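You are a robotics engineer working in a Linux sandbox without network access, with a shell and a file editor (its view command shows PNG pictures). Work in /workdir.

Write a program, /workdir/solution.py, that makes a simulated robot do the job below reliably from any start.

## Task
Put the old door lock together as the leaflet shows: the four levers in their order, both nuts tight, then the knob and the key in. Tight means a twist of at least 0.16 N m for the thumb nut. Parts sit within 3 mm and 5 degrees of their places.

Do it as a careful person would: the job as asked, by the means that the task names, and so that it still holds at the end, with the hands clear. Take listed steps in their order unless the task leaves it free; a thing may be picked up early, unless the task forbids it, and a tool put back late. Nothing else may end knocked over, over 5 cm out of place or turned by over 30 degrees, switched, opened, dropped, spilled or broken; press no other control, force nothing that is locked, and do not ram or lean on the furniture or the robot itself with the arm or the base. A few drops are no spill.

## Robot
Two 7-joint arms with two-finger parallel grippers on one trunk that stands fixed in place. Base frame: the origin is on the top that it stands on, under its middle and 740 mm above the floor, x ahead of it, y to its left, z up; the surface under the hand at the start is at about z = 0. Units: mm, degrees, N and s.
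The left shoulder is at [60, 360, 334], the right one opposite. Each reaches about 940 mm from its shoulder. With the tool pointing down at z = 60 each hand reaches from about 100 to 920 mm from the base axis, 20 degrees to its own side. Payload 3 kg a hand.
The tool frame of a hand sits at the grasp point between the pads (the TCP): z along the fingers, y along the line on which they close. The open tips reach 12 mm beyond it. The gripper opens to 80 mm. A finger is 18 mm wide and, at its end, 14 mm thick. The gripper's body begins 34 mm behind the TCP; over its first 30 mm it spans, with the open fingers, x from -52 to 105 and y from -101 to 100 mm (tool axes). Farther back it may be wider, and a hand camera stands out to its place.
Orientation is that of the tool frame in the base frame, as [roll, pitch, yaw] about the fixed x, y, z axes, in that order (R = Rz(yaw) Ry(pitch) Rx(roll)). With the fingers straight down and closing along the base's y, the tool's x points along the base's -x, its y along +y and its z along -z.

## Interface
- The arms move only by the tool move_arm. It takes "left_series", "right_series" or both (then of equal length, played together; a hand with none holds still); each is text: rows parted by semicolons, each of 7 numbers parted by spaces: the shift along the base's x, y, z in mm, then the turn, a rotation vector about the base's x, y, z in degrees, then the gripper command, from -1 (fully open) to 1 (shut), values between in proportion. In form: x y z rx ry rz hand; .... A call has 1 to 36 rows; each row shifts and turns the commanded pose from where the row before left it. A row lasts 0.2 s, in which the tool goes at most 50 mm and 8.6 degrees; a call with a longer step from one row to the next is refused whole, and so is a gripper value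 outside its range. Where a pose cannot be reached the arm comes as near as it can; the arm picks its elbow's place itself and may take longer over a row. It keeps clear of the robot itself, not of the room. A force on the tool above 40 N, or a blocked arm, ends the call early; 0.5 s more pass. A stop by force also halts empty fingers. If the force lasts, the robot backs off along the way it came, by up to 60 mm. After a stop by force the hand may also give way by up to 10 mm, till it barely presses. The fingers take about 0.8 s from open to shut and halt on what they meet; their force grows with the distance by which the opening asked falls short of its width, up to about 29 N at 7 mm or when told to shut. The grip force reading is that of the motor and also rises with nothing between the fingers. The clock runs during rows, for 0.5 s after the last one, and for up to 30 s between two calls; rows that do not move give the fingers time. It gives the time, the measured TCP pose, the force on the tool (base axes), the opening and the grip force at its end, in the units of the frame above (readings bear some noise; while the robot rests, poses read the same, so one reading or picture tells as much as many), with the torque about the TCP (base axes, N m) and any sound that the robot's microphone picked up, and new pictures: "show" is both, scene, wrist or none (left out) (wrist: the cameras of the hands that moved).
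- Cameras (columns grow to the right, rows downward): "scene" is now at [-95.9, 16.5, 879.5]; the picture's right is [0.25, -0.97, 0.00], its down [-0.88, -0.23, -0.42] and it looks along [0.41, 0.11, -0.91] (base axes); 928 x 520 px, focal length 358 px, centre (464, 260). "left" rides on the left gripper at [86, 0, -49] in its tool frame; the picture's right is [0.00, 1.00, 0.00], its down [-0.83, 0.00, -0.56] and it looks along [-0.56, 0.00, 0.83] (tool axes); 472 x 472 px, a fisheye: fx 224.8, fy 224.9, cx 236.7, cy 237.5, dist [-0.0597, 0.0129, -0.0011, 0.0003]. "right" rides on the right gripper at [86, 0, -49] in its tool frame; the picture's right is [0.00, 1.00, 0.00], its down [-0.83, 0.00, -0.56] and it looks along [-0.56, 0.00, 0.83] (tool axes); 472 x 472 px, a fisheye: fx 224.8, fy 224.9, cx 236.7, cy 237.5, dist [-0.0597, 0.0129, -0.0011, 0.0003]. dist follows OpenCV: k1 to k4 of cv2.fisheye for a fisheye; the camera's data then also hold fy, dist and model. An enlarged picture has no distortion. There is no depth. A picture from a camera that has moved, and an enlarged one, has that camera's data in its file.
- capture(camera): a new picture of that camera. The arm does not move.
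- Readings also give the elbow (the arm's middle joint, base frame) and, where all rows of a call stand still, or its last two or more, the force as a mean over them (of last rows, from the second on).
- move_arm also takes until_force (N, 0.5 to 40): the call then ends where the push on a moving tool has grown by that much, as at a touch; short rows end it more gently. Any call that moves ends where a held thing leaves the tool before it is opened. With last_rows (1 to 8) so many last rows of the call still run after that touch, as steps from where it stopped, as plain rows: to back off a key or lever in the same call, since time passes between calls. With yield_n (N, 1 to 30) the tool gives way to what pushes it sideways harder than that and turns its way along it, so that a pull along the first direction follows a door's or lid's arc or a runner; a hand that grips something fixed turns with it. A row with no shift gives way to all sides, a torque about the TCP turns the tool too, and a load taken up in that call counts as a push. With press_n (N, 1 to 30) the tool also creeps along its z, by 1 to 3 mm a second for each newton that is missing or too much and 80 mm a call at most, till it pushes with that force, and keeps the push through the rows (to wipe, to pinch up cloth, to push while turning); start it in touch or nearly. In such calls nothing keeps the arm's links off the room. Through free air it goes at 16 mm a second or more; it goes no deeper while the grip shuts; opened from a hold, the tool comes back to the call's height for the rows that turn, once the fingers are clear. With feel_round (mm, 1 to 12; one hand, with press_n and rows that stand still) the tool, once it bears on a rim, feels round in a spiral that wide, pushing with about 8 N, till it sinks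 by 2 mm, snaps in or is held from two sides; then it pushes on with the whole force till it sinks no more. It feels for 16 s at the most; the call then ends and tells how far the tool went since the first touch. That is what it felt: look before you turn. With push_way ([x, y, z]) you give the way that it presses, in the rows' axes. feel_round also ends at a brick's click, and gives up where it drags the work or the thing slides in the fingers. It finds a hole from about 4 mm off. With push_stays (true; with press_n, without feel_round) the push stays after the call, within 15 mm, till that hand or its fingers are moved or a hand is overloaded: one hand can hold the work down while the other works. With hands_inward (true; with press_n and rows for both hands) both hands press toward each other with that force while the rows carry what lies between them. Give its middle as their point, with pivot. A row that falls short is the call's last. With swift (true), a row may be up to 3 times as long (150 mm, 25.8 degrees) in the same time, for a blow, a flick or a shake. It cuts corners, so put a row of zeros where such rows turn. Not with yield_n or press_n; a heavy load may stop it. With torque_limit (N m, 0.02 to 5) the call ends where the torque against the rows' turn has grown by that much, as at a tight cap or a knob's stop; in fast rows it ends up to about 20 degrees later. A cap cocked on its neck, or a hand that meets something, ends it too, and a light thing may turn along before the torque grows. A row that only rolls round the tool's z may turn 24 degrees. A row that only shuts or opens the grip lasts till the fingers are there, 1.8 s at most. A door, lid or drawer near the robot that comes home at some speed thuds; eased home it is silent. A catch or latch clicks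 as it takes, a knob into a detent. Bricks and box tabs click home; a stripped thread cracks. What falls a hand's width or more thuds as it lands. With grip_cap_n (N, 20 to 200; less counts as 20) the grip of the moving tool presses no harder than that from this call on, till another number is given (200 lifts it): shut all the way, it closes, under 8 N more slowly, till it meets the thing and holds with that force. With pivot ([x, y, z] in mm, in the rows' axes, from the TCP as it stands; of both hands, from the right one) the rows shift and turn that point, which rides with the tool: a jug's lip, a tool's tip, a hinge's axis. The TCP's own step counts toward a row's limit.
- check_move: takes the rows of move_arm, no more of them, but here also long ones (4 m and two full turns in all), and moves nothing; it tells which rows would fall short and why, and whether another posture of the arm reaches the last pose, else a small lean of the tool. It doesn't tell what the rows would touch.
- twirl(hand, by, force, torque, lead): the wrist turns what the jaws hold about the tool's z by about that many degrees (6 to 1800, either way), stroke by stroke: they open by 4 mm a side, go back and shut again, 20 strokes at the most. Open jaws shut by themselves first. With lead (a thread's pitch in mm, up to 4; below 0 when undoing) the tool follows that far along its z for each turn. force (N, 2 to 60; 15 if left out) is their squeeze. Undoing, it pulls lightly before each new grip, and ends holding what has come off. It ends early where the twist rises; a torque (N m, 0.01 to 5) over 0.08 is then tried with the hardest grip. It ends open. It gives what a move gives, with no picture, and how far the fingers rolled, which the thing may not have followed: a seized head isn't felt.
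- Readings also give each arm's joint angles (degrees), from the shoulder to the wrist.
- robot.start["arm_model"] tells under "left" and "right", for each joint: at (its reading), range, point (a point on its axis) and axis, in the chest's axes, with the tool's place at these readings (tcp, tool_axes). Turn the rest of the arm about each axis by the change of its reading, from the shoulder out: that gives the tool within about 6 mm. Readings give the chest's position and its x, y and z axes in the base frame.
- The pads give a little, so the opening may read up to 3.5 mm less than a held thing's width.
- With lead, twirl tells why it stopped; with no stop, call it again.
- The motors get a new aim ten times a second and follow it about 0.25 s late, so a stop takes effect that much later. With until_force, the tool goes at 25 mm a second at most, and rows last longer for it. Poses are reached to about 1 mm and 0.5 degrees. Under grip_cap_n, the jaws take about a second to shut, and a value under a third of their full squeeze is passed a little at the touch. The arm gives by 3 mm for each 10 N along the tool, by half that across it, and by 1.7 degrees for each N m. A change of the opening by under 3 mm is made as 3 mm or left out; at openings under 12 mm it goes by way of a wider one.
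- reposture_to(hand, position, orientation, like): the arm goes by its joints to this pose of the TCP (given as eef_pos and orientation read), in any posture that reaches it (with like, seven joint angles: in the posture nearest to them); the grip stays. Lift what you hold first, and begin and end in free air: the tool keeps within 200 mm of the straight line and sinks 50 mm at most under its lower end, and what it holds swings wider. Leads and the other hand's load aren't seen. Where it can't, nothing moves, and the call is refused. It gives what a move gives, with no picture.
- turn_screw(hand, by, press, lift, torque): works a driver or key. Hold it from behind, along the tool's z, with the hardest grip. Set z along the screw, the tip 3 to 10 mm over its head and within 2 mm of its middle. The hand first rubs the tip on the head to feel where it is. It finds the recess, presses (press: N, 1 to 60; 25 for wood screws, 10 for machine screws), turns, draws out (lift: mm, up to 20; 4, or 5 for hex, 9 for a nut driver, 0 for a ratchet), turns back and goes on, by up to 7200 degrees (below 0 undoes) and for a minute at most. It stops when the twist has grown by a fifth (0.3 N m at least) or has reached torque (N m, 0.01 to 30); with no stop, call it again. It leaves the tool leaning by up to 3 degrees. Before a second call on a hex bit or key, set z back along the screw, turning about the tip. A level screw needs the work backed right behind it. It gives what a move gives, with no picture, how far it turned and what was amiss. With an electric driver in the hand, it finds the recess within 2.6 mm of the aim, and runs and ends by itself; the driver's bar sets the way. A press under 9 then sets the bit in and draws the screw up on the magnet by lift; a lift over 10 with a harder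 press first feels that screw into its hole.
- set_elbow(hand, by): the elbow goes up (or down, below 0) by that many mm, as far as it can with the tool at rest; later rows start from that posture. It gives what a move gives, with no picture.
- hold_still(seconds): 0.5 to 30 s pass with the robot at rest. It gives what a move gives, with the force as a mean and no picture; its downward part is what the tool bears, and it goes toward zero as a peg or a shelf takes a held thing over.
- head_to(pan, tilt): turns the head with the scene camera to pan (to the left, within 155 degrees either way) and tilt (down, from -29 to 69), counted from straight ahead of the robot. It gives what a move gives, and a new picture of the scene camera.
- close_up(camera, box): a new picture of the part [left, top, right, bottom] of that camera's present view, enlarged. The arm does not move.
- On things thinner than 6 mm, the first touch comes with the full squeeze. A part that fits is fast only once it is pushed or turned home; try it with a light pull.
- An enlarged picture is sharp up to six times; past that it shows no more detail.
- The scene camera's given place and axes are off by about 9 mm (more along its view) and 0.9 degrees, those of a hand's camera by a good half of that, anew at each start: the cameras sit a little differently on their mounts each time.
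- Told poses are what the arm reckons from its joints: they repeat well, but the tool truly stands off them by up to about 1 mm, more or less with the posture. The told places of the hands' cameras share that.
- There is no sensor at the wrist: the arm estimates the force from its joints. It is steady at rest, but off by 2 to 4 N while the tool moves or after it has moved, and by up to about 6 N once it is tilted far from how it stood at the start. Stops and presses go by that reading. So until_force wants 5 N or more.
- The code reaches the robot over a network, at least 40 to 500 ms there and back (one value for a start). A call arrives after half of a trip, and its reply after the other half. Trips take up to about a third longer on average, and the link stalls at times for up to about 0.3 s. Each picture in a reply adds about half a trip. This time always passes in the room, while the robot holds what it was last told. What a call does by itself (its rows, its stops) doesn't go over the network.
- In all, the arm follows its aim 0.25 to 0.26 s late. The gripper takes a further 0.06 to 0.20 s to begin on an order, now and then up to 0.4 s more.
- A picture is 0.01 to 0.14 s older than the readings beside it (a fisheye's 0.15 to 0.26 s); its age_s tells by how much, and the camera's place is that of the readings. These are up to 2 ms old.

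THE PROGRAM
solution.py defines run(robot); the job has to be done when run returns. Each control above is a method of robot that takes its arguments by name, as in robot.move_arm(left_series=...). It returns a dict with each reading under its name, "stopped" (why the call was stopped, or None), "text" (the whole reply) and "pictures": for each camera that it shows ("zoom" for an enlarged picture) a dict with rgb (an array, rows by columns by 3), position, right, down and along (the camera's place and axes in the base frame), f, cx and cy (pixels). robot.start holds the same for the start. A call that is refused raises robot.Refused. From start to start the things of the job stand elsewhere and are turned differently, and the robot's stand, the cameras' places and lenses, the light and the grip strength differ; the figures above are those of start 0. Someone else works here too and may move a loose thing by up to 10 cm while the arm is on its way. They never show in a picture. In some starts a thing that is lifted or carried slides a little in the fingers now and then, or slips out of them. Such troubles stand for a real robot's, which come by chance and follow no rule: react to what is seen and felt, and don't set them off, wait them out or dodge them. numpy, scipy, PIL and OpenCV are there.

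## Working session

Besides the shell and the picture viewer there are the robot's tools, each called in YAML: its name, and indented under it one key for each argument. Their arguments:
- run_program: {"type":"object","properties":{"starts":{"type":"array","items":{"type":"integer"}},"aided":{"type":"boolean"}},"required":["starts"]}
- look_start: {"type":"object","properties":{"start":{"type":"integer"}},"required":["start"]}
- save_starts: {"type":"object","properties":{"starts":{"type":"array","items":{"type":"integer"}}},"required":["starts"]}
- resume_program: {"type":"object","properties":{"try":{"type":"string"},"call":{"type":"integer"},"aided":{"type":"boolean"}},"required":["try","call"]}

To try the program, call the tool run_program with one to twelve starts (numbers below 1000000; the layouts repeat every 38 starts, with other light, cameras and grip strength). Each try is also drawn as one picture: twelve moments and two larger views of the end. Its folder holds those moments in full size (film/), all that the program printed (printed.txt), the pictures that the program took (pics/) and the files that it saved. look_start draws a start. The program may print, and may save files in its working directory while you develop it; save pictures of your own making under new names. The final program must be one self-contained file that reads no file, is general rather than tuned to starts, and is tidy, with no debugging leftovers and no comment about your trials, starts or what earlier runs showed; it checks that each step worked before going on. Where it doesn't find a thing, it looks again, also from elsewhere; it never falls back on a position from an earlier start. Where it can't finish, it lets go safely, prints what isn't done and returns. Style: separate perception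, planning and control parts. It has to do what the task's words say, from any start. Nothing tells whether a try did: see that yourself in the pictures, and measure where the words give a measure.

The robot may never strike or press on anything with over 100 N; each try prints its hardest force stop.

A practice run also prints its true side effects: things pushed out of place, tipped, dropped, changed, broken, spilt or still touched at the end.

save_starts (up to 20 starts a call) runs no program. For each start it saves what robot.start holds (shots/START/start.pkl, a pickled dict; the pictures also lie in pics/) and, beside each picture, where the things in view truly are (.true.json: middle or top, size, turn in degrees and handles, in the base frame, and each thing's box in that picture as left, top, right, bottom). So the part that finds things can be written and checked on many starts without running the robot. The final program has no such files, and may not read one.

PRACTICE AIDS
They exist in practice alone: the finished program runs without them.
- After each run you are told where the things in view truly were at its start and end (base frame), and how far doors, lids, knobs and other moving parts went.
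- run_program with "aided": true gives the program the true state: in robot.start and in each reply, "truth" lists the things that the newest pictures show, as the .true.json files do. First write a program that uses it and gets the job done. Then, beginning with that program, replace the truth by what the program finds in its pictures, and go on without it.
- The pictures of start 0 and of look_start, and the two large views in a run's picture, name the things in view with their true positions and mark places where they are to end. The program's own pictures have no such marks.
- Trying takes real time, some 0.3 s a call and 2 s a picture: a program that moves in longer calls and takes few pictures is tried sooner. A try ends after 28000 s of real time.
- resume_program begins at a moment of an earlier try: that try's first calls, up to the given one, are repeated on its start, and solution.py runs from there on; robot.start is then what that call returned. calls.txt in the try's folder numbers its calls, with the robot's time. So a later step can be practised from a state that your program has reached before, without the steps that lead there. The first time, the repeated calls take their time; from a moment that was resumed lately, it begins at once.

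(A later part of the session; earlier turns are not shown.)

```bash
    for k in distinct(kind.shape, np.array(poses), np.array(ratings), count, 2 * step) if poses else ():
        near = [view for view in views if view.inside(view.project(carry(poses[k], kind.shape.middle))[0])]
        pose = polished(kind, poses[k], sources[k], near, others, step)
        if not sunk_into(kind.shape, pose, others):
            found.append((belief(kind.shape, pose, near, others), pose))
    return sorted(found, key=lambda item: -item[0])


def best_fit(shape, pose, views, others, frame, slack, steps, blur):
    """The best of fits that start from the pose itself and from its most promising variants."""
    poses = variants(pose, frame, steps)
    ratings = sum(rough_ratings(shape, poses, view, blur) for view in views)
    starts = [(pose, 1.0, 1.04)] + [(poses[k], 1.5 * blur, 1.0) for k in distinct(shape, poses, ratings, 2, 2 * blur)]
    fits = [(fit(shape, start, views, others, slack, reach, frame), favour) for start, reach, favour in starts]
    return max(((favour * belief(shape, pose, views, others), pose) for pose, favour in fits), key=lambda item: item[0])


def calibrate(cameras, sightings, pose):
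    """Corrects the cameras' mounts so that their sightings (view, pose) of a level thing agree."""
    relative = [(view, inverse(view.pose) @ seen) for view, seen in sightings]

    def unpack(values):
        thing, *mounts = values.reshape(-1, 6)
        return nudged(pose, thing), {camera: nudged(np.eye(4), mount) for camera, mount in zip(cameras, mounts)}

    def misfit(values):
        thing, corrections = unpack(values)
        misses = [step_between(thing, view.told @ corrections[view.camera] @ seen) / [0.6, 0.6, 0.6, 0.3, 0.3, 0.2]
                  for view, seen in relative]
        slack = [30, 30, 0.3, 0.1, 0.1, 5] + [6, 6, 6, 0.7, 0.7, 0.7] * len(cameras)
        return np.concatenate([*misses, values / slack])

    pose, corrections = unpack(least_squares(misfit, np.zeros(6 + 6 * len(cameras)), loss='soft_l1').x)
    for camera, correction in corrections.items():
        camera.correction = correction
    return pose


'''
open('src/d_see.py','w').write(s)

s=open('src/c_parts.py').read()
a=s.index('class Kind:'); b=s.index('class Thing:')
s=s[:a]+'''class Kind:
    """A kind of thing: its shape, the poses that leave it the same (twins), the ways in which it can
    lie (rests, the usual one first), its usual height and the ways to grip it (tool poses in its frame)."""

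    def __init__(self, shape, twins=(), sides=(), leans=(), height=0.0, grips=()):
        self.shape, self.height, self.loose = shape, height, bool(grips)
        self.twins = np.array([np.eye(4), *twins])
        self.period = 360 // int(np.sum(lean(self.twins) < 1))
        self.rests = [grounded(shape, np.eye(4))] + [resting(shape, down) for down in sides]
        self.leans = [grounded(shape, pitch(angle)) for angle in leans]
        self.slack = (5, 5, 5, 12, 12, 10) if self.loose else (10, 10, 1, 0.3, 0.3, 5)
        self.grips = [(tool, width, cost) for tool, width, cost in grips
                      if gripper_clearance(tool, width + 3, thinned(shape.cloud, 1500)) > 0.5]


'''+s[b:]
s=s.replace("heights=(JIG_HEIGHT,)","height=JIG_HEIGHT").replace(", heights=(0, 15))",")").replace("heights=(15, 0)","height=15").replace(", heights=(5, 0)","")
s=s.replace("(X, Z), grips)","(X, Z), grips=grips)").replace("(X,), round_pinches","(X,), grips=round_pinches").replace("                round_pinches(52","                grips=round_pinches(52")
s=s.replace("-JIG_HEIGHT, 0, 'jig')","-JIG_HEIGHT, 0, 'wood')")
s=s.replace("block(-3.7, 3.7, -3.7, 3.7, 0, 19, 'steel')","block(-3.7, 3.7, -3.7, 3.7, 0, 19, 'mirror')")
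s=s.replace("[pin(0, 0, 3.2, 0, 51), block(-12, -3, -1.25, 1.25, 5, 19, 'steel')]","[pin(0, 0, 3.2, 0, 51, 'mirror'), block(-12, -3, -1.25, 1.25, 5, 19, 'mirror')]").replace("reshape(-1, 3), 'steel')","reshape(-1, 3), 'mirror')")
s=s.replace("block(-140, 140,","block(-135, 135,")
s=s.replace('''    return Kind(Shape([block(-80, 80, -30, 30, 0, 25, 'wood')], spacing=3), [yaw(180)])''','''    return Kind(Shape([block(-80, 80, -30, 30, 0, 25, 'wood'), prism(circle(-40, 0, 5.3, 16), 24, 25.25, 'hole')]))''')
s=s.replace("def key_block_kind","KEY_IN_BLOCK = shift(48, 0, 5)\n\n\ndef key_block_kind")
s=s.replace("""    def sheet(foot, material):
        return Solid([(x, y + thick, z) for x in (-210, 210) for y, z in ((foot, 0), (38, 265))
                      for thick in (0, 2)], material)
    return Kind(Shape([sheet(-96, 'white'), sheet(94, 'white')], spacing=8))
""","""    sheets = [Solid([(x, y + thick, z) for x in (-210, 210) for y, z in ((foot, 0), (38, 265)) for thick in (0, 2)],
                    'paper') for foot in (-96, 94)]
    return Kind(Shape(sheets, spacing=8))


def trunk_kind(shoulders):
    \"\"\"The robot's own fixed parts: the feet of its arms and the mast of its head.\"\"\"
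    solids = [prism(circle(0, 0, 58), 0, 25, 'iron'),
              Solid(np.concatenate([raised(circle(0, 0, 34, 8), 0), raised(circle(-40, 0, 34, 8), 800)]), 'iron')]
    for x, y, z in shoulders:
        solids += [prism(np.concatenate([circle(x, y, 78), circle(x - 70, y, 85)]), 0, 140, 'white'),
                   prism(circle(x, y, 68), 140, z, 'white'),
                   lathed(x, y, [(70, z - 100), (120, z - 40), (120, z + 40), (70, z + 90)], 'white')]
    return Kind(Shape(solids, spacing=10))
""")
open('src/c_parts.py','w').write(s)
E
cat > src/e_plan.py <<'E'
# ---------------------------------------------------------------------------------------------
# Planning
# ---------------------------------------------------------------------------------------------

class Arm:
    """An arm's joints: where they bring the tool, and which angles bring it to a pose."""
    BALL_RADII = np.array([85, 75, 75, 75, 72, 72, 60, 62, 80, 58])

    def __init__(self, model, chest):
        self.zero = np.array(model['at'], float)
        self.low, self.high = (np.array(model['range'], float) + [3, -3]).T
        self.points = carry(chest, np.array(model['point'], float))
        self.axes = unit(np.array(model['axis'], float)) @ chest[:3, :3].T
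        self.tool = shift(*model['tcp'])
        self.tool[:3, :3] = Rotation.from_matrix(np.transpose(model['tool_axes'])).as_matrix()
        self.tool = chest @ self.tool
        self.shoulder = self.points[1]

    def chain(self, postures):
        """For each posture: the tool's pose, a point on each joint's axis, and the axes."""
        angles = np.radians(np.atleast_2d(postures) - self.zero)[..., None, None]
        turn, offset = np.eye(3), np.zeros((len(angles), 3))
        points, axes = [], []
        for joint, (point, axis) in enumerate(zip(self.points, self.axes)):
            points.append(turn @ point + offset)
            axes.append(turn @ axis + 0 * offset)
            cross = np.cross(np.eye(3), axis)
            turn = turn @ (np.eye(3) + np.sin(angles[:, joint]) * cross
                           + (1 - np.cos(angles[:, joint])) * (cross @ cross))
            offset = points[-1] - turn @ point
        moved = np.tile(np.eye(4), (len(angles), 1, 1))
        moved[:, :3, :3], moved[:, :3, 3] = turn, offset
        return moved @ self.tool, np.stack(points, 1), np.stack(axes, 1)

    def balls(self, postures):
        """The middles of balls that cover the arm from the elbow to the gripper."""
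        tools, points, axes = self.chain(postures)
        elbow, wrist = points[:, 3], points[:, 4]
        forearm = [elbow + share * (wrist - elbow) for share in (0, 0.25, 0.5, 0.75)]
        sides = [wrist + 45 * axes[:, 5], wrist - 45 * axes[:, 5]]
        return np.stack(forearm + sides + [carry(tools, -back * Z) for back in (255, 207, 150, 105)], 1)

    def solve(self, goals, postures, rounds=30):
        """Postures near the given ones that reach the goals, and which of them do."""
        postures = np.clip(np.broadcast_to(postures, (len(goals), 7)), self.low, self.high)
        misses, active = np.full(len(goals), np.inf), np.arange(len(goals))
        for _ in range(rounds):
            if not len(active):
                break
            tools, points, axes = self.chain(postures[active])
            turns = Rotation.from_matrix(goals[active, :3, :3] @ tools[:, :3, :3].transpose(0, 2, 1)).as_rotvec()
            errors = np.hstack([(goals[active, :3, 3] - tools[:, :3, 3]) / 300, turns])
            misses[active] = 300 * norm(errors)
            rates = np.concatenate([np.cross(axes, tools[:, None, :3, 3] - points) / 300, axes], 2)
            wanted = (rates @ errors[..., None])[..., 0]
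            free = np.where(wanted > 0, postures[active] < self.high, postures[active] > self.low)
            rates *= np.where(free, 1, 0.1)[..., None]
            weights = np.linalg.solve(rates.transpose(0, 2, 1) @ rates + 1e-3 * np.eye(6), errors[..., None])
            steps = np.degrees(rates @ weights)[..., 0]
            steps *= 25 / np.maximum(np.abs(steps).max(1, keepdims=True), 25)
            postures[active] = np.clip(postures[active] + steps, self.low, self.high)
            active = active[misses[active] > 0.1]
        return postures, misses < 0.5

    def first_guess(self, goals, swivel):
        """Rough elbow-up postures for the goals, with the elbow swung aside by an angle."""
        wrists = carry(goals, -207 * Z) - self.shoulder
        far = np.clip((norm(wrists[:, :2]) - 300) / 450, 0, 1)[:, None]
        postures = (1 - far) * [0, -12, 0, 160, 0, 25, 0] + far * [0, 55, 0, 70, 0, 55, 0]
        postures[:, 0] = np.sign(self.axes[0, 2]) * np.degrees(np.arctan2(wrists[:, 1], wrists[:, 0])) - swivel
        postures[:, 2] = swivel
        tools, _, axes = self.chain(postures)
        relative = inverse(tools) @ goals
        twist = np.degrees(np.arctan2(relative[:, 1, 0] - relative[:, 0, 1], relative[:, 0, 0] + relative[:, 1, 1]))
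        middle = (self.low[6] + self.high[6]) / 2
        postures[:, 6] = (twist * np.sign(np.sum(axes[:, 6] * tools[:, :3, 2], 1)) - middle + 180) % 360 - 180 + middle
        return postures

    def strain(self, postures):
        """How awkward postures are: near the joints' ends, twisted, or with the wrist straight."""
        leeway = np.minimum(postures - self.low, self.high - postures)
        return (soft_step(leeway, [12, 12, 12, 6, 12, 12, 15], 0).sum(1) * 1.5 + soft_step(postures[:, 5], 16, 4) * 1.5
                + soft_step(postures[:, 3], 55, 20) * 2 + (np.abs(postures[:, 2]) + np.abs(postures[:, 4])) / 100)


class Room:
    """What one arm has to keep clear of: the table, some things and the other arm."""

    def __init__(self, things, other_arm):
        self.points = np.concatenate([carry(thing.pose, thing.shape.cloud) for thing in things])
        self.tree = cKDTree(self.points)
        self.other_arm = other_arm

    def margin(self, points, radii=0.0):
        """How far points, or balls, stay off everything; the least along the last axis."""
        middles, sizes = self.other_arm
        free = np.minimum(self.tree.query(points, distance_upper_bound=np.max(radii) + 40)[0], points[..., 2])
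        for middle, size in zip(middles, sizes):
            free = np.minimum(free, norm(points - middle) - size)
        return (free - radii).min(-1)

    def gripper_margin(self, tools, openings):
        margins = np.zeros(len(tools))
        for some in np.array_split(np.arange(len(tools)), len(tools) // 24 + 1) if len(tools) else ():
            middle = tools[some, :3, 3].mean(0)
            distances = norm(self.points - middle) - norm(tools[some, :3, 3] - middle).max()
            lowest = carry(tools[some], lattice((-52, 107), (-101, 101), (-34,)))[..., 2].min()
            near = (distances < 55 + openings[some].max() / 2) | ((distances < 190) & (self.points[:, 2] > lowest - 10))
            margins[some] = gripper_clearance(tools[some], openings[some], self.points[near])
        return margins


# A hand holding a thing: the tool's pose in the thing's frame, the thing's pose, and the hold before.
Hold = namedtuple('Hold', 'hand grip width cost pose posture before', defaults=(None, None, None))
# Where a held thing goes next: to its 'seat', to the 'table' or into the other 'hand' (which takes it by `then`).
Plan = namedtuple('Plan', 'where hold then', defaults=(None,))

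STANDOFF = 65.0
TABLE_SPARE, SEAT_SPARE = 4.0, 1.8


def other_hand(hand):
    return HANDS[1 - HANDS.index(hand)]


def cheapest(holds, count):
    return sorted(holds, key=lambda hold: hold.cost)[:count]


class Planner:
    def __init__(self, body, scene):
        self.body, self.scene, self.arms = body, scene, body.arms

    def room(self, hand, without=None, other_posture=None):
        other = other_hand(hand)
        posture = self.body.posture(other) if other_posture is None else other_posture
        gripper = carry(self.arms[other].chain(posture)[0][0], [(0, -60, -70), (0, 60, -70), (70, 0, -65), (0, 0, -15)])
        balls = (np.concatenate([self.arms[other].balls(posture)[0], gripper]), [*Arm.BALL_RADII, 50, 50, 42, 30])
        return Room(self.scene.others(without), balls)

    def stances(self, hand, tools, room, shifts=()):
        """For each tool pose a posture that is clear of the room and can shift the tool so; and its cost."""
        arm = self.arms[hand]
        postures, costs = np.zeros((len(tools), 7)), np.full(len(tools), np.inf)
        within = norm(carry(tools, -207 * Z) - arm.shoulder) < 810
        for swivel in (0, 40, -40, 80, -80):
            open_ = np.flatnonzero(within & (costs > 2.5))
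            if not len(open_):
                break
            found, reached = arm.solve(tools[open_], arm.first_guess(tools[open_], swivel))
            open_, found = open_[reached], found[reached]
            cost = self._stance_costs(arm, found, room)
            for by in shifts:
                goals = tools[open_]
                goals[:, :3, 3] += np.broadcast_to(by, (len(tools), 3))[open_]
                shifted, reached = arm.solve(goals, found)
                reached &= np.abs(shifted - found).max(1, initial=0) < 35
                cost = np.where(reached, np.maximum(cost, self._stance_costs(arm, shifted, room)), np.inf)
            better = cost < costs[open_]
            postures[open_[better]], costs[open_[better]] = found[better], cost[better]
        return postures, costs

    @staticmethod
    def _stance_costs(arm, postures, room):
        if not len(postures):
            return np.zeros(0)
        margins = room.margin(arm.balls(postures), Arm.BALL_RADII)
        return np.where(margins > 0, arm.strain(postures) + 2 * soft_step(margins, 30, 0), np.inf)

    def holds(self, thing, poses, offers, spare, keep=400, least=0.4, slant=62):
        """For each pose of a thing, the offered holds that are possible there, the cheapest first."""
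        results = [[] for _ in poses]
        for hand in HANDS:
            mine = [offer for offer in offers if offer.hand == hand]
            if not mine or not len(poses):
                continue
            room = self.room(hand, thing)
            tools = poses[:, None] @ np.array([offer.grip for offer in mine])
            openings = np.array([offer.width + 2 * spare for offer in mine])
            slants = 180 - lean(tools)
            costs = np.array([offer.cost for offer in mine]) + slants / 15
            costs[(slants > slant) | (gripper_height(tools, openings) < least - 0.1)] = np.inf
            costs[np.argsort(np.argsort(costs, 1), 1) >= keep] = np.inf
            where, which = np.nonzero(np.isfinite(costs))
            margins = room.gripper_margin(tools[where, which], openings[which])
            where, which, margins = where[margins > least], which[margins > least], margins[margins > least]
            tools = tools[where, which]
            postures, strains = self.stances(hand, tools, room, (STANDOFF * Z, -STANDOFF * tools[:, :3, 2]))
            costs = costs[where, which] + strains + soft_step(margins, 4, 0) + self._blindness(hand, tools, room)
            for k in np.flatnonzero(np.isfinite(costs)):
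                offer = mine[which[k]]
                results[where[k]].append(Hold(hand, offer.grip, offer.width, costs[k], poses[where[k]],
                                              postures[k], offer))
        return [cheapest(holds, keep) for holds in results]

    def _blindness(self, hand, tools, room):
        """A cost for tool poses from which something blocks the camera's sight of what is below the fingers."""
        eye = self.body.cameras[hand].mount[:3, 3]
        sight = carry(tools, eye + np.linspace(0.2, 0.7, 10)[:, None] * (45 * Z - eye))
        return 2.0 * ((room.tree.query(sight, distance_upper_bound=6)[0] < 6) & (sight[..., 2] > 52)).any(-1)

    @staticmethod
    def offers(thing):
        return [Hold(hand, *grip) for hand in HANDS for grip in thing.kind.grips]

    def takes(self, thing):
        """The holds by which a lying thing can be taken, and the room that they leave beside it."""
        for spare in (TABLE_SPARE, SEAT_SPARE):
            holds = self.holds(thing, thing.pose[None], self.offers(thing), spare)[0]
            if holds:
                return holds, spare
        return [], 0

    def table_poses(self, thing, rests, count=5):
        """Poses on a few free places of the table."""
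        taken = np.concatenate([carry(other.pose, other.shape.cloud) for other in self.scene.others(thing)])
        places = lattice(np.arange(150, 600, 20), np.arange(-560, 561, 20))
        free = cKDTree(taken[taken[:, 2] < 150, :2]).query(places)[0] - thing.shape.radius
        costs = norm((places - [400, 0]) * [1, 0.7]) / 100 + 4 * soft_step(free, 70, 10) + np.where(free < 10, np.inf, 0)
        poses = []
        for _ in range(count):
            best = costs.argmin()
            if np.isfinite(costs[best]):
                poses += [shift(*places[best]) @ yaw(angle) @ shift(*-carry(rest, thing.shape.middle)[:2]) @ rest
                          for rest in rests for angle in range(0, 360, 30)]
            costs[norm(places - places[best]) < 110] = np.inf
        return np.array(poses)

    def plan(self, thing, takes, seats=None, slant=50, least=0.4):
        """Where to bring a thing that is taken by one of the holds: to one of its seats if that can be
        done at once, otherwise to where it can be gripped anew. With no seats it is only laid aside."""
        kind, fitting = thing.kind, []
        if seats is not None:
            direct = sum(self.holds(thing, seats, takes, SEAT_SPARE, 60, least, slant), [])
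            if direct:
                return Plan('seat', cheapest(direct, 1)[0])
            fitting = sum(self.holds(thing, seats, self.offers(thing), SEAT_SPARE, 60, slant=slant), [])
        upright = self.table_poses(thing, kind.rests[:1])
        downs = self.holds(thing, upright, takes, TABLE_SPARE, 5, least)
        ups = self.holds(thing, upright, fitting, TABLE_SPARE, 5) if fitting else downs
        both = [(down[0].cost + up[0].cost, down[0]) for down, up in zip(downs, ups) if down and up]
        if both:
            return Plan('table', min(both, key=lambda pair: pair[0])[1])
        if fitting:
            onward = [hold._replace(cost=hold.cost + 4) for holds in self.holds(
                thing, upright[::2], self.offers(thing), TABLE_SPARE, 6) for hold in holds]
            plan = self.handover(thing, takes, fitting + onward)
            if plan:
                return plan
        anyhow = sum(self.holds(thing, self.table_poses(thing, kind.rests, 3), takes, TABLE_SPARE, 3, least), [])
        if not anyhow:
            raise Trouble(f'there is no way to bring the {thing.name} anywhere')
        return Plan('table', cheapest(anyhow, 1)[0])

    def handover(self, thing, takes, wanted):
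        """A pose in the air at which the other hand can take the thing over by a wanted hold."""
        wanted = {(hold.hand, hold.grip.tobytes()): hold for hold in cheapest(wanted, len(wanted))[::-1]}.values()
        pairs = sorted(((give, take) for give in cheapest(takes, 60) for take in wanted if give.hand != take.hand),
                       key=lambda pair: pair[0].cost + pair[1].cost)
        apart = (pair for pair in pairs if self._grippers_apart(*pair))
        turns = Rotation.random(150, random_state=0).as_matrix()
        poses = np.tile(shift(340, 0, 300), (len(turns), 1, 1))
        poses[:, :3, :3] = turns
        poses = poses @ shift(*-thing.shape.middle)
        for give, take in itertools.islice(apart, 8):
            giving, costs = self.stances(give.hand, poses @ give.grip, self.room(give.hand, thing),
                                         [-STANDOFF * (poses @ give.grip)[:, :3, 2]])
            taking, more = self.stances(take.hand, poses @ take.grip, self.room(take.hand, thing),
                                        [-STANDOFF * (poses @ take.grip)[:, :3, 2]])
            for k in np.argsort(costs + more)[:10]:
                balls = self.arms[give.hand].balls(giving[k])[0], self.arms[take.hand].balls(taking[k])[0]
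                gaps = norm(balls[0][:, None] - balls[1]) - Arm.BALL_RADII[:, None] - Arm.BALL_RADII
                if np.isfinite(costs[k] + more[k]) and gaps.min() > 15:
                    return Plan('hand', Hold(give.hand, give.grip, give.width, costs[k], poses[k], giving[k], give),
                                take._replace(pose=poses[k], posture=taking[k]))
        return None

    @staticmethod
    def _grippers_apart(first, second):
        for one, two in ((first, second), (second, first)):
            points = np.concatenate([gripper_shape(round(two.width + 4 * TABLE_SPARE)).points, CAMERA_HOUSING.points])
            if gripper_clearance(one.grip, one.width + 4 * TABLE_SPARE, carry(two.grip, points)) < 12:
                return False
        return True

    def viewpoint(self, target, distance, earlier=(), hands=HANDS, slant=20, turned=False):
        """A hand, tool pose and posture whose camera sees a point from another side than the earlier views."""
        best = None
        for hand in hands:
            mount, room = self.body.cameras[hand].mount, self.room(hand)
            tools = np.array([yaw(turn) @ pitch(180 + tilt) for turn in range(0, 360, 30)
                              for tilt in (34, 17, 0, -15) for _ in range(3)])
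            aims = np.array([roll(up)[:3, 2] for up in (0, 17, 34)] * (len(tools) // 3))
            sights = np.einsum('nij,nj->ni', (tools @ mount)[:, :3, :3], aims)
            tools[:, :3, 3] = target - distance * sights - tools[:, :3, :3] @ mount[:3, 3]
            rays = target - np.linspace(70, distance - 20, 14)[:, None] * sights[:, None]
            usable = (room.margin(rays) > 12) & (room.margin(carry(tools, self._hand_points(FULL_OPENING))) > 25)
            tools, sights, aims = tools[usable], sights[usable], aims[usable]
            postures, costs = self.stances(hand, tools, room)
            costs += np.abs(np.degrees(np.arccos(np.clip(-sights[:, 2], -1, 1))) - slant) / 15 + 3 * (1 - aims[:, 2])
            costs += norm((postures - self.body.posture(hand)) * [1, 1, 1, 1, 1, 1, 0.5]) / 80
            for view in earlier:
                costs += 6 * soft_step(norm(sights - unit(target - view.eye)), 0.6, 0)
                if turned and view.camera is self.body.cameras[hand]:
                    costs += 8 * soft_step(turn_between(tools, view.tool), 90, 0)
            if len(costs) and np.isfinite(costs.min()) and (best is None or costs.min() < best[0]):
                best = costs.min(), hand, tools[costs.argmin()], postures[costs.argmin()]
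        if best is None:
            raise Trouble('no camera can be brought to look there')
        return best[1:]

    @staticmethod
    def _hand_points(opening):
        return np.concatenate([thinned(gripper_shape(round(opening)).points, 130), thinned(CAMERA_HOUSING.points, 24)])

    def route(self, hand, goal, load=None, held=None):
        """Postures that lead clear of everything to the goal posture; load: points of a held thing, tool frame."""
        arm, room, start = self.arms[hand], self.room(hand, held), self.body.posture(hand)
        points = self._hand_points(self.body.opening(hand))
        points = points if load is None else np.concatenate([points, load])

        def leeway(postures):
            swept = carry(arm.chain(postures)[0], points)
            return np.column_stack([room.margin(swept), room.margin(arm.balls(postures), Arm.BALL_RADII),
                                    swept[..., 2].min(1)])

        def between(first, second, stride):
            return np.linspace(first, second, int(np.abs(second - first).max() / stride) + 2)[1:]

        needed = np.minimum([25, 15, 70], leeway([start, goal]).min(0) - [2, 2, 6])
        stops = [start, goal, *self._stops(arm, start, goal)]
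        queue, done = [(0.0, [0])], set()
        while queue:
            length, path = heapq.heappop(queue)
            if path[-1] in done or (len(path) > 1 and np.any(
                    leeway(between(stops[path[-2]], stops[path[-1]], 2)) < needed)):
                continue
            if path[-1] == 1:
                return [posture for a, b in zip(path, path[1:]) for posture in between(stops[a], stops[b], 110)]
            done.add(path[-1])
            for k in set(range(len(stops))) - done:
                heapq.heappush(queue, (length + 30 + norm(stops[k] - stops[path[-1]]), path + [k]))
        raise Trouble(f'the {hand} arm has no clear way')

    @staticmethod
    def _stops(arm, start, goal):
        """Postures for a detour: above both ends, and drawn in and up at several bearings."""
        stops = []
        for end in (start, goal):
            tool = arm.chain(end)[0][0]
            raised_, reached = arm.solve(np.array([shift(x, 0, z) @ tool for x, z in (
                (0, 50), (0, 120), (0, 220), (-90, 60), (90, 90))]), end)
            stops += list(raised_[reached])
        for share, wrist in itertools.product((0, 0.5, 1), (start[6], goal[6])):
            bearing = (1 - share) * (start[0] + start[2]) + share * (goal[0] + goal[2])
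            stops += [np.array([bearing, lean_, 0, bend, 0, 180 + lean_ - bend, wrist])
                      for lean_, bend in ((-15, 130), (-8, 150))]
        return stops


E
cat > src/f_ctl.py <<'E'
# ---------------------------------------------------------------------------------------------
# Control
# ---------------------------------------------------------------------------------------------

class Body:
    """The robot: its readings, moves, grippers and hand cameras."""
    TOUCH = 6.0

    def __init__(self, robot):
        self.robot, self.state = robot, robot.start
        chest = shift(*self.state['chest position'])
        chest[:3, :3] = Rotation.from_matrix(np.transpose(self.state['chest axes'])).as_matrix()
        self.arms = {hand: Arm(self.state['arm_model'][hand], chest) for hand in HANDS}
        self.cameras = {hand: Camera(self.state['pictures'][hand], self.tool(hand)) for hand in HANDS}
        self.commands = dict.fromkeys(HANDS, -1.0)

    def tool(self, hand):
        pose = shift(*self.state[f'{hand}_eef_pos'])
        pose[:3, :3] = Rotation.from_euler('xyz', self.state[f'{hand}_orientation'], degrees=True).as_matrix()
        return pose

    def posture(self, hand):
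        return np.array(self.state[f'{hand}_joint angles'], float)

    def opening(self, hand):
        return float(self.state[f'{hand}_finger_gap'])

    def call(self, control, **arguments):
        """Calls one of the robot's controls and keeps its readings."""
        try:
            reply = getattr(self.robot, control)(**arguments)
        except self.robot.Refused as refusal:
            raise Trouble(f'{control} was refused: {refusal}') from None
        self.state = {**self.state, **reply}
        return reply

    def rows(self, hand, steps, **options):
        """Plays rows of shift and turn; tells why they were stopped, if they were."""
        text = ';'.join(' '.join(f'{value:.3f}' for value in (*step, self.commands[hand])) for step in steps)
        return self.call('move_arm', **{f'{hand}_series': text}, **options)['stopped']

    def glide(self, hand, goal, pace=30.0, **options):
        """Moves the tool straight to a pose, by `pace` mm a row; tells why it was stopped, if it was."""
        step = step_between(self.tool(hand), goal)
        count = int(np.clip(np.ceil(max(norm(step[:3]) / pace, norm(step[3:]) / 6)), 1, 36))
        return self.rows(hand, [step / count] * count, **options)

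    def feel_to(self, hand, goal, force=TOUCH):
        """Moves slowly to a pose; tells whether something was touched on the way."""
        return bool(self.glide(hand, goal, 4.5, until_force=force))

    def settle(self, hand, goal, point, tolerance):
        """Corrects the tool till a point that rides with it is within the tolerance of where it should be."""
        for _ in range(6):
            tool = self.tool(hand)
            miss = carry(goal, point) - carry(tool, point)
            if norm(miss * [1, 1, 0.4]) < tolerance and turn_between(tool, goal) < 0.7:
                break
            if turn_between(tool, goal) >= 0.7:
                self.glide(hand, goal, 3)
            else:
                self.glide(hand, shift(*miss) @ tool, 3)

    def swing(self, hand, tool, posture):
        angles = Rotation.from_matrix(tool[:3, :3]).as_euler('xyz', degrees=True)
        reply = self.call('reposture_to', hand=hand, position=tool[:3, 3].tolist(), orientation=angles.tolist(),
                          like=posture.tolist())
        if reply['stopped']:
            raise Trouble(f'the {hand} arm was stopped: {reply["stopped"]}')

    def set_opening(self, hand, opening):
        command = float(np.clip(1 - 2 * opening / FULL_OPENING, -1, 1))
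        if command != self.commands[hand]:
            self.commands[hand] = command
            self.rows(hand, [np.zeros(6)])

    def look(self, hand, points, margin):
        """An enlarged picture of some points."""
        camera, tool = self.cameras[hand], self.tool(hand)
        reply = self.call('close_up', camera=hand, box=camera.box(tool, np.atleast_2d(points), margin))
        return View(reply['pictures']['zoom'], camera, tool, self.opening(hand))


E
```

```text
(no output)
```

```bash
cd /workdir; ls -la . src; wc -l src/*.py; cat src/a_head.py src/b_geo.py
```

```text
.:
total 112
drwxr-xr-x  7 agent agent 4096 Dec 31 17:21 .
drwxr-xr-x 22 root  root  4096 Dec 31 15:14 ..
-rw-r--r--  1 agent agent 2500 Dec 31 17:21 c1.py
-rw-r--r--  1 agent agent 1366 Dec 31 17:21 c2.py
-rw-r--r--  1 agent agent 7715 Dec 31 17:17 devfit.py
-rw-r--r--  1 agent agent  861 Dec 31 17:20 dv.py
-rw-r--r--  1 agent agent 1548 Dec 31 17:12 exp.py
-rw-r--r--  1 agent agent 2767 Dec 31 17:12 exp_measure.py
-rw-r--r--  1 agent agent 3672 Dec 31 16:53 kin.py
-rw-r--r--  1 agent agent 1591 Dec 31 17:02 m1.py
-rw-r--r--  1 agent agent 2690 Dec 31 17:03 m2.py
-rw-r--r--  1 agent agent  868 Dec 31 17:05 m3.py
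-rw-r--r--  1 agent agent 4240 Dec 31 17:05 m4.py
-rw-r--r--  1 agent agent 2747 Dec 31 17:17 m5.py
-rw-r--r--  1 agent agent  608 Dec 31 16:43 mont.py
drwxr-xr-x  2 agent agent 4096 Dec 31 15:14 pics
drwxr-xr-x 23 agent agent 4096 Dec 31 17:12 runs
drwxr-xr-x 40 agent agent 4096 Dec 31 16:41 shots
-rw-r--r--  1 agent agent  376 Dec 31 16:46 show.py
-rw-r--r--  1 agent agent 8456 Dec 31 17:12 solution.py
drwxr-xr-x  2 agent agent 4096 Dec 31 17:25 src
drwxr-xr-x  3 agent agent 4096 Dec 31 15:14 start0
-rw-r--r--  1 agent agent  651 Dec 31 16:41 tab.py
-rw-r--r--  1 agent agent 3236 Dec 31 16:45 xlib.py

src:
total 88
drwxr-xr-x 2 agent agent  4096 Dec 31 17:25 .
drwxr-xr-x 7 agent agent  4096 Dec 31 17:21 ..
-rw-r--r-- 1 agent agent  2698 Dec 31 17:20 a_head.py
-rw-r--r-- 1 agent agent  6545 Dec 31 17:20 b_geo.py
-rw-r--r-- 1 agent agent 12380 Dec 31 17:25 c_parts.py
-rw-r--r-- 1 agent agent 20740 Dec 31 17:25 d_see.py
-rw-r--r-- 1 agent agent 20845 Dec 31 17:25 e_plan.py
-rw-r--r-- 1 agent agent  3983 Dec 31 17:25 f_ctl.py
  101 src/a_head.py
  138 src/b_geo.py
  246 src/c_parts.py
  403 src/d_see.py
  360 src/e_plan.py
   83 src/f_ctl.py
 1331 total
"""Puts the old door lock together as its leaflet shows.

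Parts of this file: shapes (what the things look like), perception (where they are),
planning (how an arm can take and bring them), control (moving the robot) and the job.
Lengths are mm and angles degrees; a pose is a 4 x 4 matrix in the base frame.
"""
import functools
import heapq
import itertools
from collections import namedtuple

import cv2
import numpy as np
from scipy.optimize import least_squares
from scipy.spatial import ConvexHull, cKDTree
from scipy.spatial.transform import Rotation

X, Y, Z = np.eye(3)
HANDS = ('left', 'right')


class Trouble(Exception):
    """Something did not work out; the text says what."""


def shift(x=0.0, y=0.0, z=0.0):
    pose = np.eye(4)
    pose[:3, 3] = x, y, z
    return pose


def spin(vector):
    """The pose that turns by a rotation vector, given in degrees."""
    pose = np.eye(4)
    pose[:3, :3] = Rotation.from_rotvec(np.radians(vector)).as_matrix()
    return pose


def roll(angle):
    return spin([angle, 0, 0])


def pitch(angle):
    return spin([0, angle, 0])


def yaw(angle):
    return spin([0, 0, angle])


def inverse(pose):
    return np.linalg.inv(pose)


def carry(pose, points):
    """Points moved by one pose, or by each of a stack of poses."""
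    moved = np.atleast_2d(points) @ np.swapaxes(pose[..., :3, :3], -1, -2) + pose[..., None, :3, 3]
    return moved[..., 0, :] if np.ndim(points) == 1 else moved


def nudged(pose, step):
    """The pose shifted by step[:3] and turned about its own origin by step[3:], in base axes."""
    result = spin(step[3:]) @ pose
    result[:3, 3] = pose[:3, 3] + step[:3]
    return result


def step_between(start, end):
    """The step that nudged() needs to bring start to end."""
    turn = Rotation.from_matrix(end[:3, :3] @ start[:3, :3].T).as_rotvec()
    return np.concatenate([end[:3, 3] - start[:3, 3], np.degrees(turn)])


def turn_between(start, end):
    """The angle between two poses, or between stacks of them."""
    trace = np.sum(start[..., :3, :3] * end[..., :3, :3], axis=(-1, -2))
    return np.degrees(np.arccos(np.clip((trace - 1) / 2, -1, 1)))


def heading(pose):
    return np.degrees(np.arctan2(pose[1, 0], pose[0, 0]))


def lean(pose):
    """How far the pose's z stands from upright."""
    return np.degrees(np.arccos(np.clip(pose[..., 2, 2], -1, 1)))


def norm(vectors):
    return np.linalg.norm(vectors, axis=-1)


def unit(vectors):
    return vectors / np.maximum(norm(vectors), 1e-9)[..., None]


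def thinned(items, count):
    """At most so many of the items, spread evenly."""
    return items[np.linspace(0, len(items) - 1, count).astype(int)] if len(items) > count else items


# ---------------------------------------------------------------------------------------------
# Shapes
# ---------------------------------------------------------------------------------------------

class Solid:
    """A convex piece of one material."""

    def __init__(self, points, material):
        points = np.asarray(points, float)
        hull = ConvexHull(points)
        self.material = material
        self.corners = points[hull.vertices]
        self.planes = np.unique(np.round(hull.equations, 5) + 0.0, axis=0)
        self.triangles = points[hull.simplices]
        self.normals = hull.equations[:, :3]
        self.edges = [(*points[np.delete(hull.simplices[i], k)], self.normals[i], self.normals[j])
                      for i, others in enumerate(hull.neighbors) for k, j in enumerate(others)
                      if j > i and self.normals[i] @ self.normals[j] < 0.9999]

    def distance(self, points):
        """How far points lie outside; below zero they lie inside."""
        return (points @ self.planes[:, :3].T + self.planes[:, 3]).max(-1)

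    def hides(self, points, eye):
        outside = points @ self.planes[:, :3].T + self.planes[:, 3] + 0.2
        rate = (eye - points) @ self.planes[:, :3].T
        crossing = -outside / np.where(np.abs(rate) < 1e-9, 1e-9, rate)
        entry = np.where(rate <= -1e-9, crossing, 0).max(1)
        leave = np.where(rate > -1e-9, crossing, 1).min(1)
        return np.maximum(entry, 0) < np.minimum(leave, 1)


def circle(x, y, radius, sides=24):
    angles = np.arange(sides) * 2 * np.pi / sides
    return np.column_stack([x + radius * np.cos(angles), y + radius * np.sin(angles)])


def rectangle(x0, x1, y0, y1):
    return np.array([(x0, y0), (x1, y0), (x1, y1), (x0, y1)], float)


def rounded(x0, x1, y0, y1, radius):
    centres = rectangle(x0 + radius, x1 - radius, y0 + radius, y1 - radius)
    return np.concatenate([circle(x, y, radius, 16) for x, y in centres])


def raised(outline, z):
    return np.column_stack([outline, np.full(len(outline), float(z))])


def prism(outline, z0, z1, material):
    return Solid(np.concatenate([raised(outline, z0), raised(outline, z1)]), material)


def block(x0, x1, y0, y1, z0, z1, material):
    return prism(rectangle(x0, x1, y0, y1), z0, z1, material)


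def lathed(x, y, profile, material, sides=24):
    """A round piece about an upright axis; the profile lists (radius, z)."""
    return Solid(np.concatenate([raised(circle(x, y, r, sides), z) for r, z in profile]), material)


class Shape:
    """A thing made of solids, with holes (anticlockwise outline, z of the rim, +1 up or -1 down).

    It holds points along its edges and points on its faces, to compare with pictures."""

    def __init__(self, solids, holes=(), spacing=2.0):
        self.solids = solids
        self.corners = np.concatenate([solid.corners for solid in solids])
        self.middle = (self.corners.min(0) + self.corners.max(0)) / 2
        self.radius = norm(self.corners - self.middle).max()
        self._sample_edges(holes, spacing)
        self._sample_faces(holes, 1.3 * spacing)
        self.cloud = np.concatenate([self.points, self.skin])

    def _sample_edges(self, holes, spacing):
        edges = [(*edge, solid.material) for solid in self.solids for edge in solid.edges]
        for outline, z, facing in holes:
            rim = raised(np.asarray(outline, float), z)
            material = min(self.solids, key=lambda solid: solid.distance(rim).mean()).material
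            for a, b in zip(rim, np.roll(rim, -1, 0)):
                wall = np.cross([0, 0, 1], b - a) / norm(b - a)
                edges.append((a, b, np.array([0, 0, facing]), wall, material))
        rim_start = sum(len(solid.edges) for solid in self.solids)
        rows = []
        for k, (a, b, first, second, material) in enumerate(edges):
            count = int(np.ceil(norm(b - a) / spacing))
            rows += [(a + (b - a) * (i + 0.5) / count, (b - a) / norm(b - a), first, second,
                      norm(b - a) / count / spacing, k >= rim_start, material) for i in range(count)]
        columns = [np.array(column) for column in zip(*rows)]
        keep = self.distance(columns[0] + 0.2 * (columns[2] + columns[3]) * ~columns[5][:, None]) > -0.05
        (self.points, self.tangents, self.first, self.second, self.shares, self.rims,
         self.materials) = (column[keep] for column in columns)
        self.sharp = np.sum(self.first * self.second, 1) < 0.8

    def _sample_faces(self, holes, spacing):
        random = np.random.default_rng(0)
        points, normals, materials = [], [], []
        for solid in self.solids:
            a, b, c = solid.triangles.transpose(1, 0, 2)
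            filled = np.cumsum(norm(np.cross(b - a, c - a)) / 2 / spacing ** 2)
            which = np.searchsorted(filled, np.arange(0.5, filled[-1]))
            weights = random.dirichlet([1, 1, 1], len(which))
            points.append(np.einsum('ij,ijk->ik', weights, solid.triangles[which]))
            normals.append(solid.normals[which])
            materials += [solid.material] * len(which)
        points, normals = np.concatenate(points), np.concatenate(normals)
        keep = self.distance(points + 0.3 * normals) > 0.1
        for outline, z, _ in holes:
            contour = np.asarray(outline, np.float32)
            for k in np.flatnonzero(np.abs(points[:, 2] - z) < 0.1):
                keep[k] &= cv2.pointPolygonTest(contour, tuple(points[k, :2]), False) < 0
        self.skin, self.skin_normals = points[keep], normals[keep]
        self.skin_materials = np.array(materials)[keep]

    def distance(self, points):
        return np.min([solid.distance(points) for solid in self.solids], 0)

    def hides(self, points, eye):
        return np.any([solid.hides(points, eye) for solid in self.solids], 0)

    def edges_seen(self, eye):
        """Which edge points show from an eye (in the shape's frame), and whether they are outline."""
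        sight = eye - self.points
        first, second = np.sum(self.first * sight, 1) > 0, np.sum(self.second * sight, 1) > 0
        outline = first != second
        seen = np.flatnonzero(np.where(self.rims, first, outline | (self.sharp & first & second)))
        seen = seen[~self.hides(self.points[seen], eye)]
        return seen, outline[seen] | self.rims[seen]

    def skin_seen(self, eye):
        sight = eye - self.skin
        seen = np.flatnonzero(np.sum(self.skin_normals * sight, 1) > 0.25 * norm(sight))
        return seen[~self.hides(self.skin[seen], eye)]
```

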